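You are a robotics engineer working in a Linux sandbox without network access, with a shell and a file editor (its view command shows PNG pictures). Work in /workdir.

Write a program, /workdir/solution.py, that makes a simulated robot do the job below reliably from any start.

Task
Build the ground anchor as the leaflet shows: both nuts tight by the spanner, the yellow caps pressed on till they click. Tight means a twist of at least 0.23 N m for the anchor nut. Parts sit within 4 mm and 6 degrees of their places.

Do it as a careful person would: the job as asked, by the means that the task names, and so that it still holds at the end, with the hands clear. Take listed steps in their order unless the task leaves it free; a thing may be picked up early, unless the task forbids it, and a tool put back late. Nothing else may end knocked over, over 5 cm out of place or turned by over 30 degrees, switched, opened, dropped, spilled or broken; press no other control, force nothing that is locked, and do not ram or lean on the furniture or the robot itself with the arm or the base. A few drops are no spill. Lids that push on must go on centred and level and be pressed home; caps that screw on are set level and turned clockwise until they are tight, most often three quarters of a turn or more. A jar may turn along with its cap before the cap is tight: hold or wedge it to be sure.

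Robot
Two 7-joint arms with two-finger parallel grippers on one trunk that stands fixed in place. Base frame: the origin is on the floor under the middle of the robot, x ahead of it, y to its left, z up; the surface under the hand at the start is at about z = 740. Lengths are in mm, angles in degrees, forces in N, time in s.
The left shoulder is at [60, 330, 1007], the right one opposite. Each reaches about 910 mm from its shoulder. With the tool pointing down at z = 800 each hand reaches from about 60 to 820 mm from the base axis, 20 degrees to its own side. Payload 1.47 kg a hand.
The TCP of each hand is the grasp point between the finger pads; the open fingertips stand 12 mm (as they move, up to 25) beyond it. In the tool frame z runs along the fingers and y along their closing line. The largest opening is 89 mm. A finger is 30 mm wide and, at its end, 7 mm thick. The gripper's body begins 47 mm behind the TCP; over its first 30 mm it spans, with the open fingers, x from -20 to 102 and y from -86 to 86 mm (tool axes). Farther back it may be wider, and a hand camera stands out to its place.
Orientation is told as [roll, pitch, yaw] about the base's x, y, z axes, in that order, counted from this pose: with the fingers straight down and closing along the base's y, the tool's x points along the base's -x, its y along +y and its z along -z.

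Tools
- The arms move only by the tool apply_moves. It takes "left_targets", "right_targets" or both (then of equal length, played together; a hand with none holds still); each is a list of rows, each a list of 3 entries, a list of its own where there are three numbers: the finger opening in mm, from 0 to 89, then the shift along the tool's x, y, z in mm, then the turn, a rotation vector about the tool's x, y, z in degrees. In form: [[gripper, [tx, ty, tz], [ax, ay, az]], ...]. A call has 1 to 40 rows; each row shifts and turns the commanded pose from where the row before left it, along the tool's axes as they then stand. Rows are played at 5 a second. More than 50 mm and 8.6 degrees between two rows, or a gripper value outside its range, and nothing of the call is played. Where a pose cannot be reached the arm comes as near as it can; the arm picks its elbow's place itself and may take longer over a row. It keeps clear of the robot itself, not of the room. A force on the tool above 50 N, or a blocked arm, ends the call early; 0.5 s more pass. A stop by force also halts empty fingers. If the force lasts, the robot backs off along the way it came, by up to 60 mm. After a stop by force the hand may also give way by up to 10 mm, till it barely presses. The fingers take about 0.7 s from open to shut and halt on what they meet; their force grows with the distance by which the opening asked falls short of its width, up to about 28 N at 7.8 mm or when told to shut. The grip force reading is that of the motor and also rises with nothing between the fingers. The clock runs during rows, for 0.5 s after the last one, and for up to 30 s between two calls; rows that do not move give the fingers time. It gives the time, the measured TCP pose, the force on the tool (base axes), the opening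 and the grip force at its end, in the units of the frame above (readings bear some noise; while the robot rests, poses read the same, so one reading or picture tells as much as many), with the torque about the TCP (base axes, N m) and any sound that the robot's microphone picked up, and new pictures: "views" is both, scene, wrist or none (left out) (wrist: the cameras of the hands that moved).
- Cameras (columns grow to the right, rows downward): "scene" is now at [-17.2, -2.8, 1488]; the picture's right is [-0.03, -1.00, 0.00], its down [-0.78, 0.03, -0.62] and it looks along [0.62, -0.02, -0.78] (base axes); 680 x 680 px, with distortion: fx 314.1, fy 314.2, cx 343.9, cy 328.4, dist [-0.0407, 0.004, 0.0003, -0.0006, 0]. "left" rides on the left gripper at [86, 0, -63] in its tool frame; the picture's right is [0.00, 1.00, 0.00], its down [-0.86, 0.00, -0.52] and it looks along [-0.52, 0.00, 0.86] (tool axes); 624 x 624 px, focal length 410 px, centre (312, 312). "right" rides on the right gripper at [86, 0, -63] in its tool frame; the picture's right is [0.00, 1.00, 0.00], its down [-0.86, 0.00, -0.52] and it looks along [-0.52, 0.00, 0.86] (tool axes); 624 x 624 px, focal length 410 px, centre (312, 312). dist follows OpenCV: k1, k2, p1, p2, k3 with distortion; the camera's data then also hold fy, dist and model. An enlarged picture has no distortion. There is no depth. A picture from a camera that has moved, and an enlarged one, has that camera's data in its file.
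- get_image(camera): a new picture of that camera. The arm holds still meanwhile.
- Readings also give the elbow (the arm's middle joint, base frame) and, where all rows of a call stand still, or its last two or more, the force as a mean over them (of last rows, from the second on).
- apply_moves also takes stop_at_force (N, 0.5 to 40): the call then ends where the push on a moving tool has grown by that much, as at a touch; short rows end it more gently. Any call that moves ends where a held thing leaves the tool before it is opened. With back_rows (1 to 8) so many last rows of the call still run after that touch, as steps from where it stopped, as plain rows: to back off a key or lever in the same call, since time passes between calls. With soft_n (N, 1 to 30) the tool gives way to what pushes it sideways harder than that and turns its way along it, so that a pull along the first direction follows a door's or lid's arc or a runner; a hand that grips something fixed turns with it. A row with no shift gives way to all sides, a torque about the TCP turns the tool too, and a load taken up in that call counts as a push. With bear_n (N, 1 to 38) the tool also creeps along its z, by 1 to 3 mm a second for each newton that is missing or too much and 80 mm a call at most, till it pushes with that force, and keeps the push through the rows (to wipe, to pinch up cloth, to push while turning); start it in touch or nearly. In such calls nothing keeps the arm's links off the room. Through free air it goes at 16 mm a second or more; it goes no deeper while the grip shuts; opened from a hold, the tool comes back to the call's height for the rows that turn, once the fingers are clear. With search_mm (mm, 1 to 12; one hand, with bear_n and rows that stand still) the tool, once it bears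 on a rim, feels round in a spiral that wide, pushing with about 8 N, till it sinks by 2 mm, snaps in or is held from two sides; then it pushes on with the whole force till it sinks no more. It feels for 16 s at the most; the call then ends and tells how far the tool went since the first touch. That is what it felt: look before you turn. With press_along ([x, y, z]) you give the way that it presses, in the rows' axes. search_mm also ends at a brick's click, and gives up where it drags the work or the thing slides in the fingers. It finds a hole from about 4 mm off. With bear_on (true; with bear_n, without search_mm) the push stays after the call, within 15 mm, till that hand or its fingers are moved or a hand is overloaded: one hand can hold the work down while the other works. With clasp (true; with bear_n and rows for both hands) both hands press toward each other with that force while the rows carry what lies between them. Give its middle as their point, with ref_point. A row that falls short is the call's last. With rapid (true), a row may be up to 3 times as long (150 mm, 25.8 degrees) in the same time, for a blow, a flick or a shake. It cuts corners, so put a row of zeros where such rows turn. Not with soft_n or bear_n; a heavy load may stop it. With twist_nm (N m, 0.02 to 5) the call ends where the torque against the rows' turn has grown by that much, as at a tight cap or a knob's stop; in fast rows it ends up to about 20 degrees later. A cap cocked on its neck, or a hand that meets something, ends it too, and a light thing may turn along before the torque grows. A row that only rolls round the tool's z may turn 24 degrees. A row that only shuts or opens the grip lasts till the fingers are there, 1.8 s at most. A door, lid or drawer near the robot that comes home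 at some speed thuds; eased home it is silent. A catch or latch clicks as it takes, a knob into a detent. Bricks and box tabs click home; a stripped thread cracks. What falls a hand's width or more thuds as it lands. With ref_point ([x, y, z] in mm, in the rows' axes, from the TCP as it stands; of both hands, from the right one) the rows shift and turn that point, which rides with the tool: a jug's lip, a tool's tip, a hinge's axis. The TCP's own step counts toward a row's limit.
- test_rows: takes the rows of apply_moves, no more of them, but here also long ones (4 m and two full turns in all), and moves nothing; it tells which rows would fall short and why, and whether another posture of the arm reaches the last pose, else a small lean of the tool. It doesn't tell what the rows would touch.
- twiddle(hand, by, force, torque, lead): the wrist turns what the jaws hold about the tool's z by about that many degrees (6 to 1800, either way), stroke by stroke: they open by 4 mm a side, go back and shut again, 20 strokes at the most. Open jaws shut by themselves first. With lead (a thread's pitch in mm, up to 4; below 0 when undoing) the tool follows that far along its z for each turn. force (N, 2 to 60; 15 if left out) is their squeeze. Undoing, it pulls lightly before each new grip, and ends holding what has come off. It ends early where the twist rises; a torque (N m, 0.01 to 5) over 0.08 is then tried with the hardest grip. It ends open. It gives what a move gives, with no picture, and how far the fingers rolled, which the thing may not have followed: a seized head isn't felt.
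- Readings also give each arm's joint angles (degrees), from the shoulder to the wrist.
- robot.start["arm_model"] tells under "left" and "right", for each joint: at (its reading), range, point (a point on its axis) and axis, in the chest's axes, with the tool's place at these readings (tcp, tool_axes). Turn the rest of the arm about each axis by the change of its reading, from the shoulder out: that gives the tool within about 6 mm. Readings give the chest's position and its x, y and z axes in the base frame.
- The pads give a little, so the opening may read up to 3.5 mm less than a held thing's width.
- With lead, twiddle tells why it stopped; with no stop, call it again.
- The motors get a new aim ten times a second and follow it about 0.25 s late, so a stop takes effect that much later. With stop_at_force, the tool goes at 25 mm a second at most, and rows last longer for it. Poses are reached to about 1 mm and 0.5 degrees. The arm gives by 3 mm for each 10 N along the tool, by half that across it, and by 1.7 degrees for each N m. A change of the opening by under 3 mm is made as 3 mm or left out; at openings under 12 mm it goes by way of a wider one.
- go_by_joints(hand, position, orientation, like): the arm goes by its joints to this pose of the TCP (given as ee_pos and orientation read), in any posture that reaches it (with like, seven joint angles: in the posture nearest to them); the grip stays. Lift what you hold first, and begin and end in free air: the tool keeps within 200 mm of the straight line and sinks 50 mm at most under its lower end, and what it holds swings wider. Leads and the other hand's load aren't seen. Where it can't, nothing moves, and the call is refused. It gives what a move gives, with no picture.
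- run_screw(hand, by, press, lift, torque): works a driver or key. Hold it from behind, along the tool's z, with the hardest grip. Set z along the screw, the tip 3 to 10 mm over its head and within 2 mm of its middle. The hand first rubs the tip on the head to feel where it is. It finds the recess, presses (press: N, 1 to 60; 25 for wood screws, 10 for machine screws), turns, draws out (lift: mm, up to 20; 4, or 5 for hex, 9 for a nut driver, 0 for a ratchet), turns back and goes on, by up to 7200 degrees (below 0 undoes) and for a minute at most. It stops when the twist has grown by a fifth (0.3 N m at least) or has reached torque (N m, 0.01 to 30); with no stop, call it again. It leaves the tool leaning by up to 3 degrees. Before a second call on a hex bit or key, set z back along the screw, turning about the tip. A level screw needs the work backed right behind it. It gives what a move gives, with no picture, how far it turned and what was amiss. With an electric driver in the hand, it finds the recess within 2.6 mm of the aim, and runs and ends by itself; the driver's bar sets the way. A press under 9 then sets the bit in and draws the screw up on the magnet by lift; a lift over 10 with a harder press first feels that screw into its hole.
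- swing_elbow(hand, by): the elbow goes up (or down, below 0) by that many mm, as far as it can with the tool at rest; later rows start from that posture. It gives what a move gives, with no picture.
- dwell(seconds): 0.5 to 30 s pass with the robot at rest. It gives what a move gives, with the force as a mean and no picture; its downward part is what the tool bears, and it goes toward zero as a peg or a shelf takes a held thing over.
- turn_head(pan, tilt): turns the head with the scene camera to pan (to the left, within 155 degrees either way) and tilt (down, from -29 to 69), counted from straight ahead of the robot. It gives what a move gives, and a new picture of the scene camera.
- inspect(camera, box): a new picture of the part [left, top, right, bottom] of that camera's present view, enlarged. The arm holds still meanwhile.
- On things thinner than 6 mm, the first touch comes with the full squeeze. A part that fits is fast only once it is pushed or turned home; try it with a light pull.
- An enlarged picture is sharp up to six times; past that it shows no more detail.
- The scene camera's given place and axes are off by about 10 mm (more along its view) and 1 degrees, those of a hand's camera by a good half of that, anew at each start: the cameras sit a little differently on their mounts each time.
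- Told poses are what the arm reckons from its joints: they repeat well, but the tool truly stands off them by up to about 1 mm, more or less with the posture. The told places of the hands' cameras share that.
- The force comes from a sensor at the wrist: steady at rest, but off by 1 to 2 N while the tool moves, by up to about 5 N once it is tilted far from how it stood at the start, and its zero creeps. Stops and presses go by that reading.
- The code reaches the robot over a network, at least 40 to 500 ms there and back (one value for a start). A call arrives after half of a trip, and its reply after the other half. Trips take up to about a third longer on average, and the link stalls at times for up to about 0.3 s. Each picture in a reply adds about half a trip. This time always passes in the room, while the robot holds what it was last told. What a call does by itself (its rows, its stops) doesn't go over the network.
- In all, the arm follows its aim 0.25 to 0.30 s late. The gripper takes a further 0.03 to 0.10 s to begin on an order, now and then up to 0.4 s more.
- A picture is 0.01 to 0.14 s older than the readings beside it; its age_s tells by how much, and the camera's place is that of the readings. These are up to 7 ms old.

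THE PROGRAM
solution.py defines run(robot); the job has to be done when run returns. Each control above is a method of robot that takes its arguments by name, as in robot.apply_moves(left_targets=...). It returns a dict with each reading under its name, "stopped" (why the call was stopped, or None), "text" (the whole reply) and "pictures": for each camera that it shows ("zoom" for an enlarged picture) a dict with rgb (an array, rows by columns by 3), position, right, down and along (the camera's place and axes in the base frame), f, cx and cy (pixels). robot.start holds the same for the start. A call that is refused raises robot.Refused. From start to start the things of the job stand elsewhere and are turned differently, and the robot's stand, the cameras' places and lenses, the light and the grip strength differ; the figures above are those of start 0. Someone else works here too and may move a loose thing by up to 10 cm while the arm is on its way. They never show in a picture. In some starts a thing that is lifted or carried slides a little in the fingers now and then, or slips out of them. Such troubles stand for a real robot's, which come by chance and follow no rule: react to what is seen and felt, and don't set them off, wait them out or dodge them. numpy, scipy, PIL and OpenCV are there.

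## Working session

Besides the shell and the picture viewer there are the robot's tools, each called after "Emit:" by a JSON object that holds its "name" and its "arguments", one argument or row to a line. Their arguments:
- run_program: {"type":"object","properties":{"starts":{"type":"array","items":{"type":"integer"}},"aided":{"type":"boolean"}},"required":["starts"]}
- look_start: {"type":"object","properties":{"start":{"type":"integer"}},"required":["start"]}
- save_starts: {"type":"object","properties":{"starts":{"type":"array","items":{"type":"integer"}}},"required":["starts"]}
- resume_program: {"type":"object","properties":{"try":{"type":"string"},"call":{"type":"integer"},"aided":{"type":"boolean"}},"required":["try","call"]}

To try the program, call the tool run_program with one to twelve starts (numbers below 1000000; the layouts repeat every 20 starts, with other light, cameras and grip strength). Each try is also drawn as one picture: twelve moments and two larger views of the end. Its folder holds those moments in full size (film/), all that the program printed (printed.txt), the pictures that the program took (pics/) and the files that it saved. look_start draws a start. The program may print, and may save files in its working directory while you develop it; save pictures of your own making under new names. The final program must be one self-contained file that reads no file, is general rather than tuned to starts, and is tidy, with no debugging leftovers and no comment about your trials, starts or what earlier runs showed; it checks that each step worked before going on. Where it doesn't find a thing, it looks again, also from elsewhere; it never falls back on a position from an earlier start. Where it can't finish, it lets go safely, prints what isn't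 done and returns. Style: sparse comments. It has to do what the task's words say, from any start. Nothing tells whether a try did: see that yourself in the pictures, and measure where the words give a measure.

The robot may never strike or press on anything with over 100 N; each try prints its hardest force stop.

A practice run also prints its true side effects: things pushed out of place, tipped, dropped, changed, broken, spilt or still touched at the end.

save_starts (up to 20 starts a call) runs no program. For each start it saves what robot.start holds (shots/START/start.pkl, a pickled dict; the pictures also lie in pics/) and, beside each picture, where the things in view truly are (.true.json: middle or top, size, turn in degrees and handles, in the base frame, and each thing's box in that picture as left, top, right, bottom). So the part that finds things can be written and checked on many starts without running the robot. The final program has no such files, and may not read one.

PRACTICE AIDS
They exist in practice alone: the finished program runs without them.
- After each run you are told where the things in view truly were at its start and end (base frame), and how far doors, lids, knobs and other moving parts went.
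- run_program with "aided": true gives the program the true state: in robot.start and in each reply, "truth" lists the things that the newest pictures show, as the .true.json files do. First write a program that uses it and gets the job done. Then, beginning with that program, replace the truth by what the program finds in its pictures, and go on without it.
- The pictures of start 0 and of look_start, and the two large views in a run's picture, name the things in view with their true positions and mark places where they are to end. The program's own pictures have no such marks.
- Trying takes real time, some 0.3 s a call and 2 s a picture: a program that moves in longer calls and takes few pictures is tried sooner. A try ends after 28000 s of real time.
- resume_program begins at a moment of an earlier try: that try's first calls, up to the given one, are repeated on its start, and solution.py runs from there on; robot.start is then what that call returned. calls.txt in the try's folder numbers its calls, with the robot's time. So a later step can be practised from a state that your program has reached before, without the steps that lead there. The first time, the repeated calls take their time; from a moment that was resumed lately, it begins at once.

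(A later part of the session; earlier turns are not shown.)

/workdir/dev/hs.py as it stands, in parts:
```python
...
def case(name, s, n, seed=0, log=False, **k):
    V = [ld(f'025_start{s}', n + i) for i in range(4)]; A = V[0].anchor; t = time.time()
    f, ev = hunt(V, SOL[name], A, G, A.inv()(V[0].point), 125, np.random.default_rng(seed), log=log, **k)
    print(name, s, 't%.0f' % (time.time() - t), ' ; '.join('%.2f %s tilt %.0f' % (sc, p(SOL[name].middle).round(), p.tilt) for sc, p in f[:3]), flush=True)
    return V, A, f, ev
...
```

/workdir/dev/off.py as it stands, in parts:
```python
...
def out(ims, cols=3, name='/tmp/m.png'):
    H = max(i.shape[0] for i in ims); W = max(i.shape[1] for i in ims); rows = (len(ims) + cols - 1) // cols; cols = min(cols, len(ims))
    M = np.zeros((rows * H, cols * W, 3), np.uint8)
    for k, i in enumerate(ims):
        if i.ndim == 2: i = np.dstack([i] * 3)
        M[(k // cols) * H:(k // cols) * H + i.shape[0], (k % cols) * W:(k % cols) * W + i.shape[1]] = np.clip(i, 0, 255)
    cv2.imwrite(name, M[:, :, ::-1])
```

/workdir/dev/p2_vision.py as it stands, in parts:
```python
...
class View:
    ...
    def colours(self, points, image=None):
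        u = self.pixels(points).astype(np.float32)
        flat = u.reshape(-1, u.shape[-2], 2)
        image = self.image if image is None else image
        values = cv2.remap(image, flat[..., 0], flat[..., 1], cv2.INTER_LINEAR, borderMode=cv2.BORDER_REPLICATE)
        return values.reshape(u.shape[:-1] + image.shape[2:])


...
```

View /tmp/m_spanner.png

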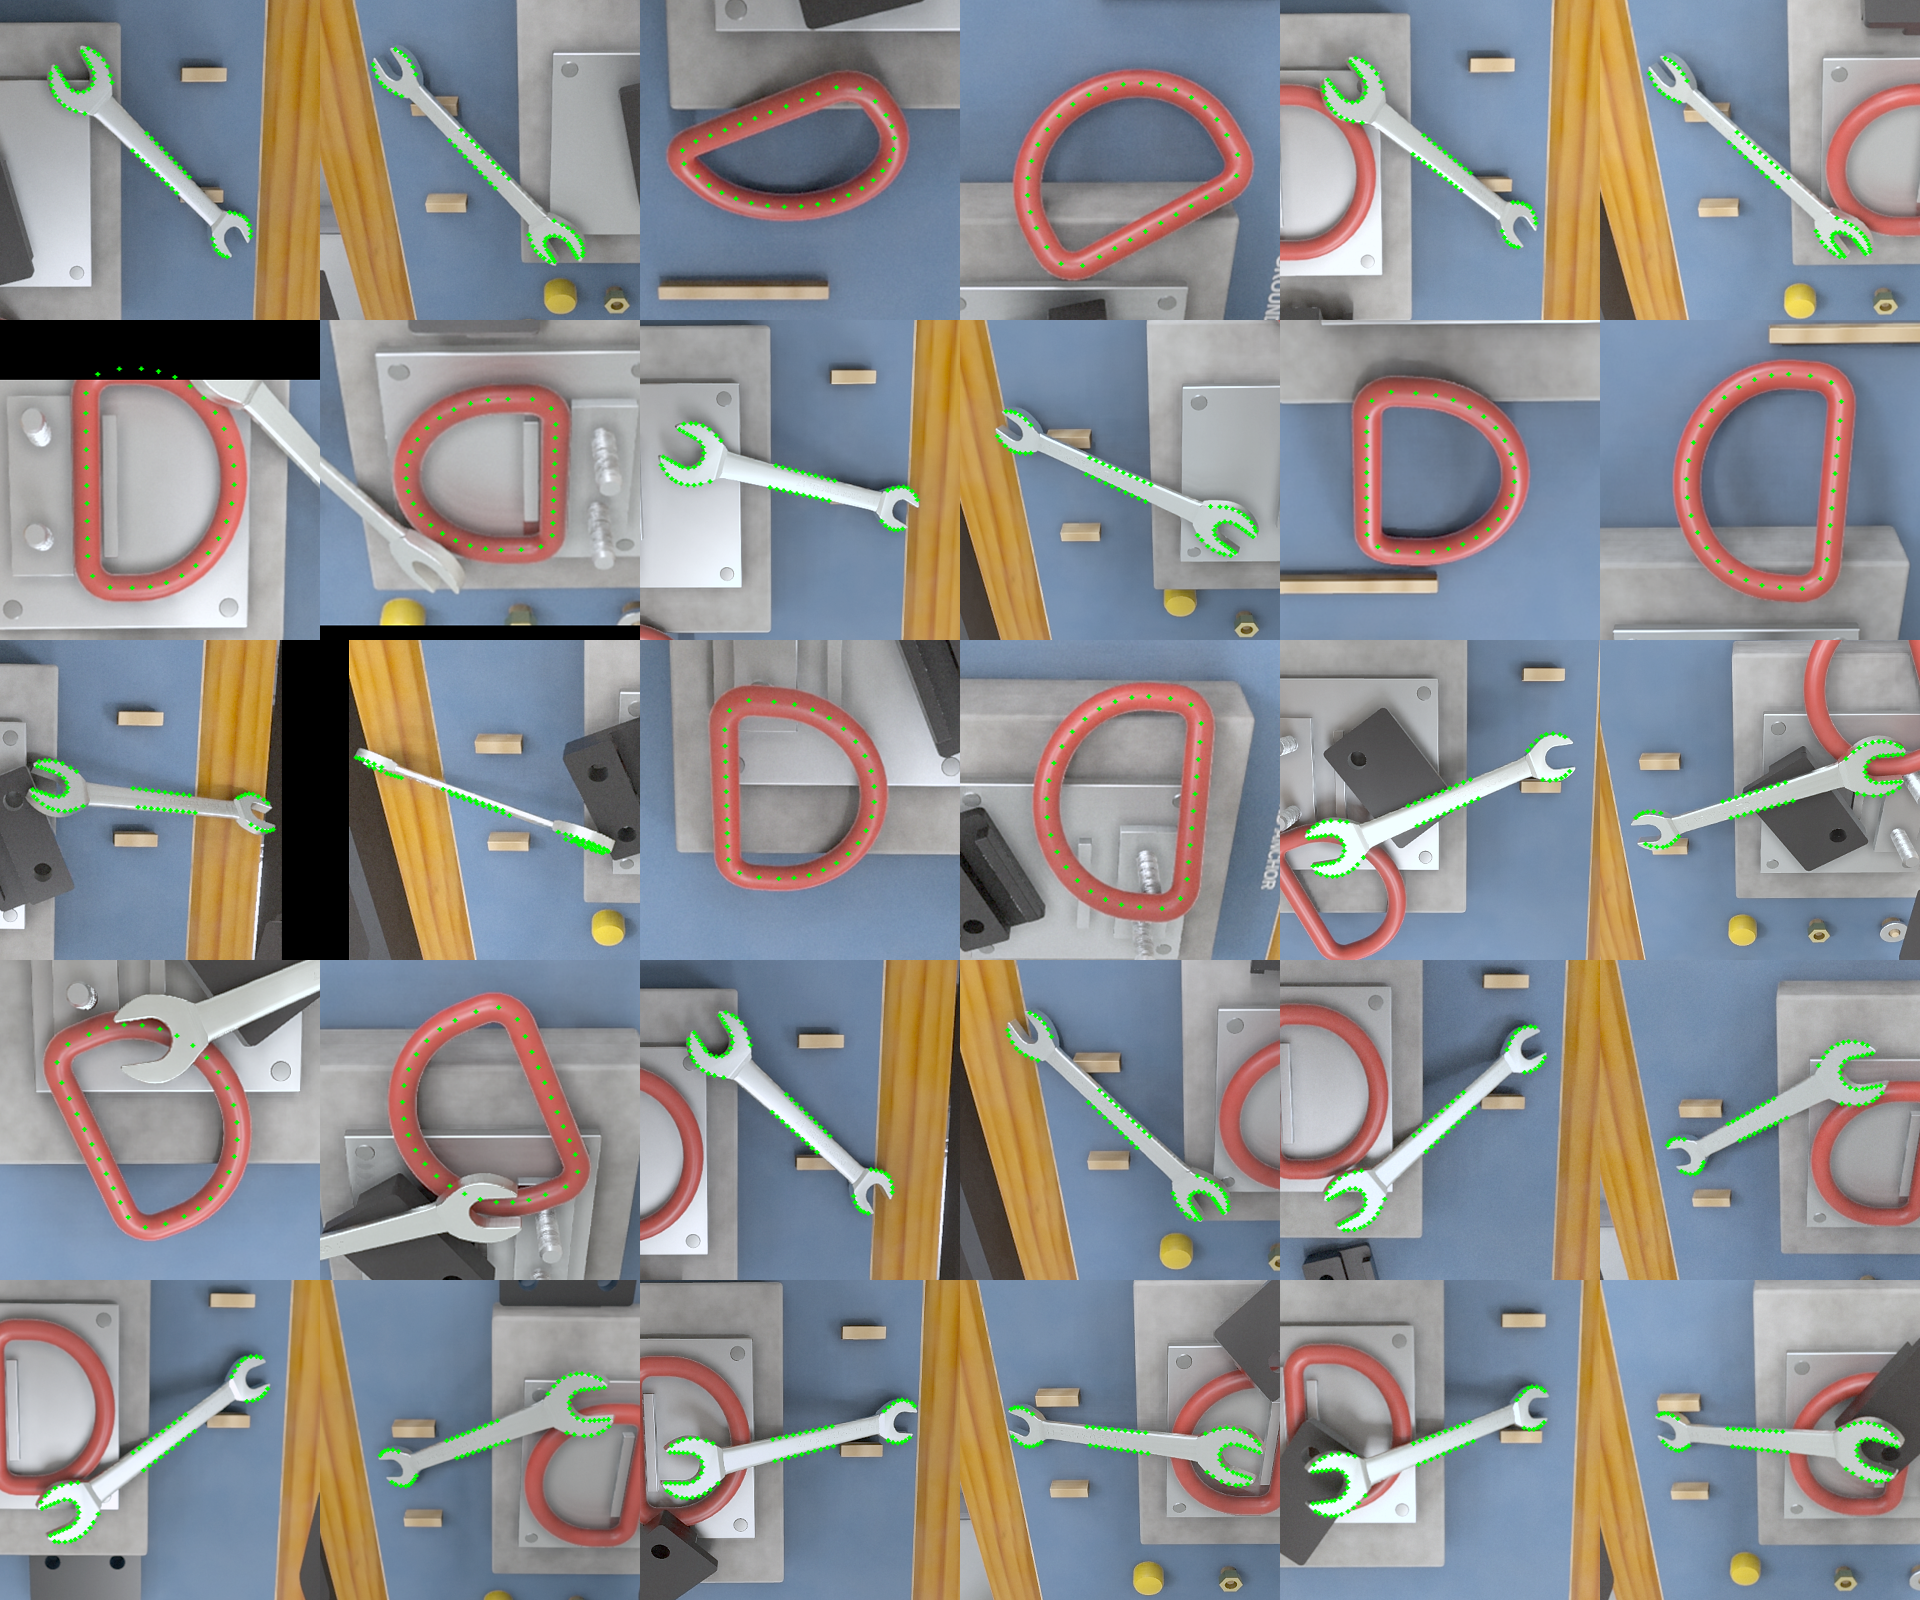

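View /tmp/m_clamp.png

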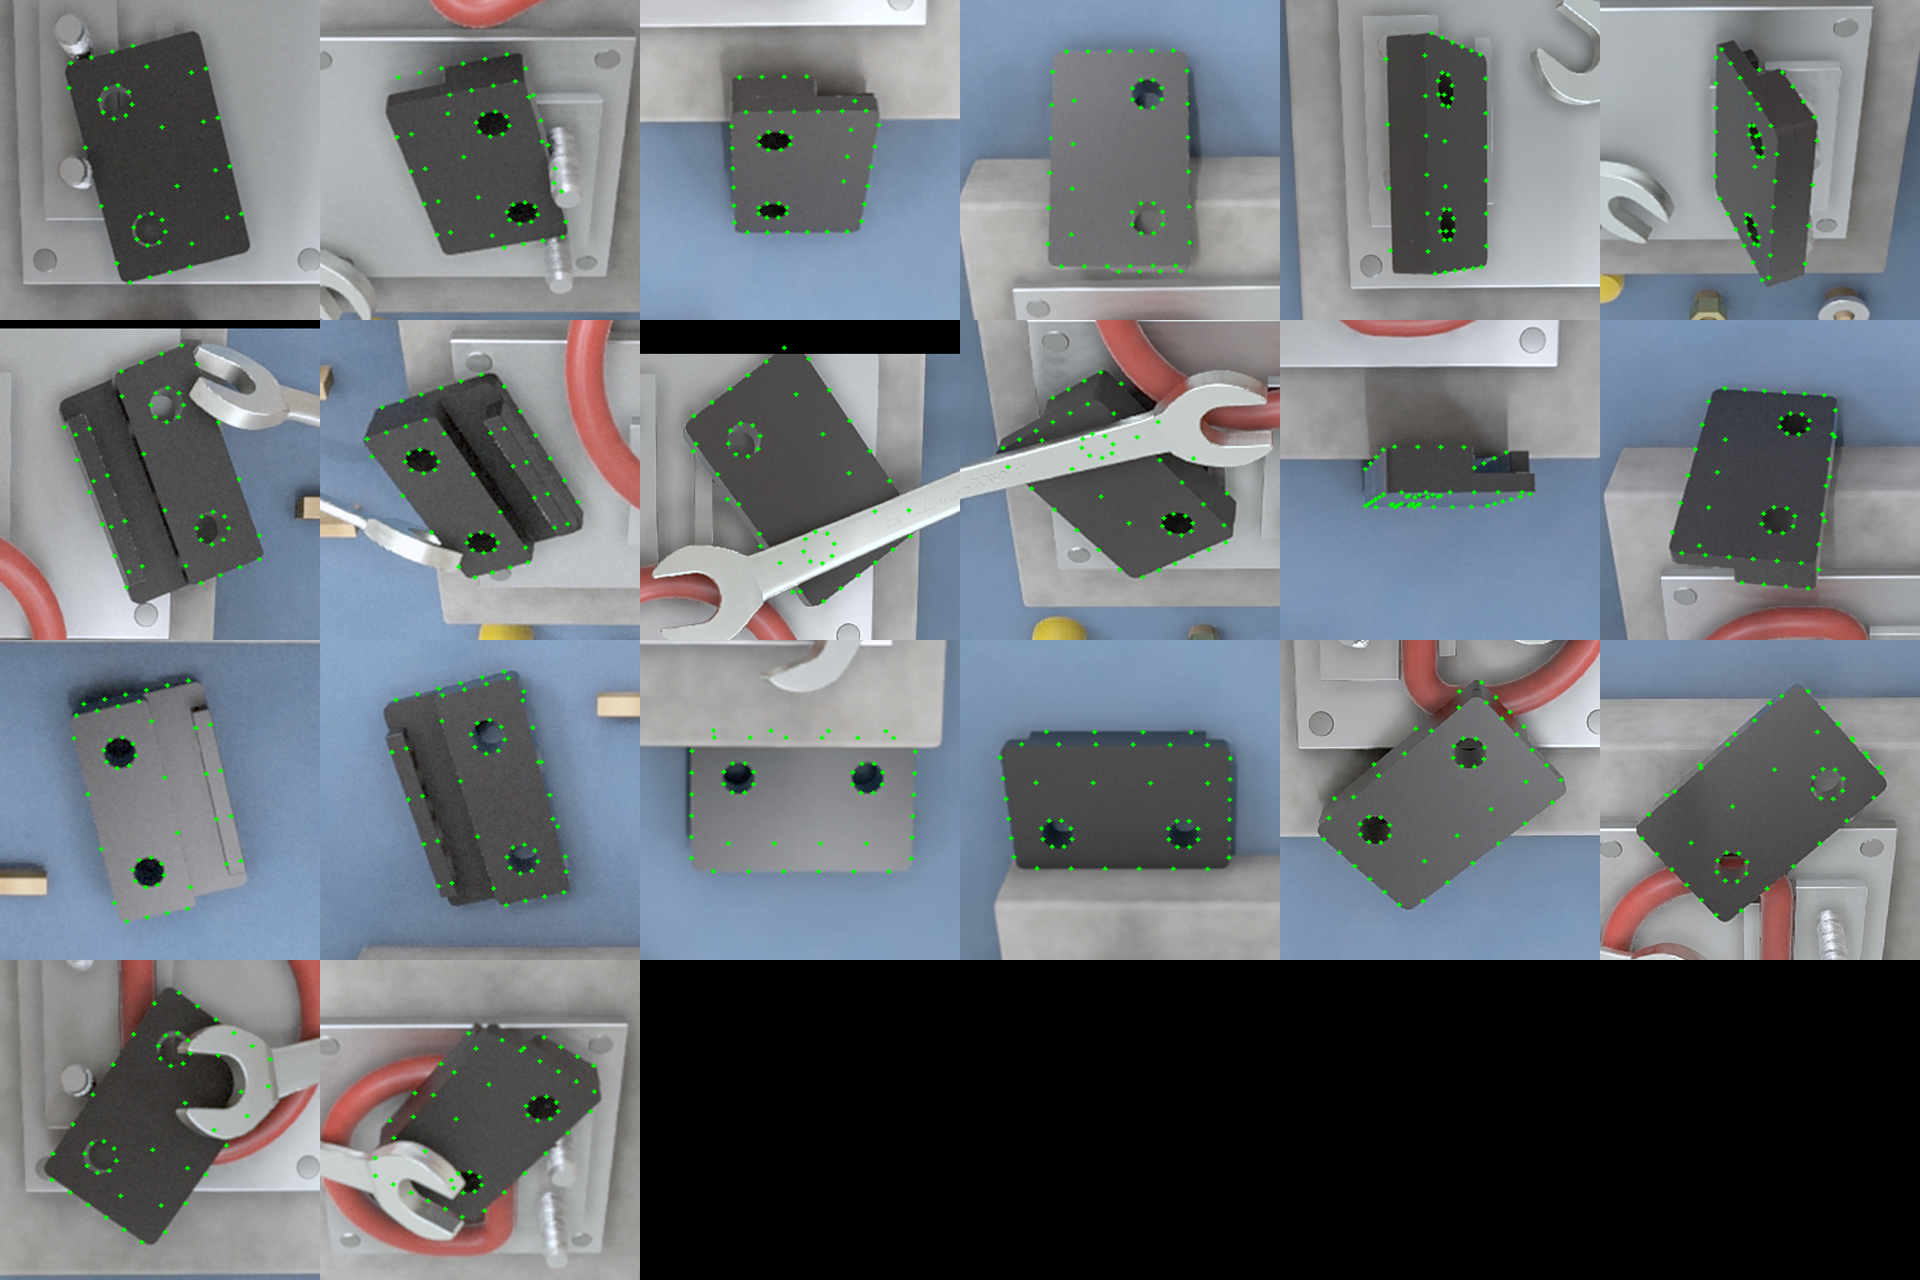

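```bash
cd /workdir; export OMP_NUM_THREADS=1; python3 dev/hs.py washer nut cap
```

```text
washer 28 t6 0.90 [  55. -149.  -41.] tilt 179 ; 0.68 [109.   8. -41.] tilt 175 ; 0.66 [  2. -25.  18.] tilt 90
nut 28 t6 0.93 [ 46. -85.  -2.] tilt 2 ; 0.81 [  12. -109.  -38.] tilt 3 ; 0.72 [  69. -165.  -38.] tilt 180
cap 28 t5 0.86 [  26. -152.  -33.] tilt 178 ; 0.83 [   4. -179.  -29.] tilt 123
washer 36 t5 0.90 [  50. -119.  -40.] tilt 4 ; 0.69 [118.  24. -39.] tilt 1 ; 0.68 [-23. -63.   9.] tilt 95
nut 36 t6 0.91 [  10. -157.  -34.] tilt 27 ; 0.90 [28. -4. 23.] tilt 3 ; 0.75 [  69. -165.  -38.] tilt 177
cap 36 t5 0.81 [ -16. -114.  -34.] tilt 0 ; 0.58 [ -16. -113.  -22.] tilt 50 ; 0.57 [ -13. -105.  -15.] tilt 72
```

```bash
cd /workdir; cat dev/ed.py; cat > /tmp/c.py <<'E'
exec(open('dev/hs.py').read().split("if __name__")[0])
for s,n in ((25,20),(29,17)):
    V,A,f,ev=case('clamp',s,n); P=A@f[0][1]
    ims=[]
    for v in V:
        x,y=np.meshgrid(np.arange(-40,20,.2),np.arange(-45,45,.2))
        ims.append(np.clip(255*(v.colours(P(np.stack([x,y,0*x-14],-1)))/160)**.6,0,255))
        for g in range(-40,20,5): ims[-1][:8+8*(g%10==0),(g+40)*5]=[255,0,0]
    globals().setdefault('I',[]).extend(ims)
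out(I,4)
E
OMP_NUM_THREADS=1 python3 /tmp/c.py
```

```text
def edit(name, *pairs):
    p=f'/workdir/dev/{name}.py'; s=open(p).read()
    for a,b in pairs:
        if isinstance(a,tuple):
            i=s.index(a[0]); j=s.index(a[1],i) if a[1] else len(s); s=s[:i]+b+s[j:]
        else:
            assert s.count(a)==1,(name,a,s.count(a)); s=s.replace(a,b)
    open(p,'w').write(s)
clamp 25 t7 0.86 [-25. 156. -35.] tilt 179 ; 0.57 [-20. 136.  -4.] tilt 57
clamp 29 t7 0.84 [-51.   6.   7.] tilt 179
```

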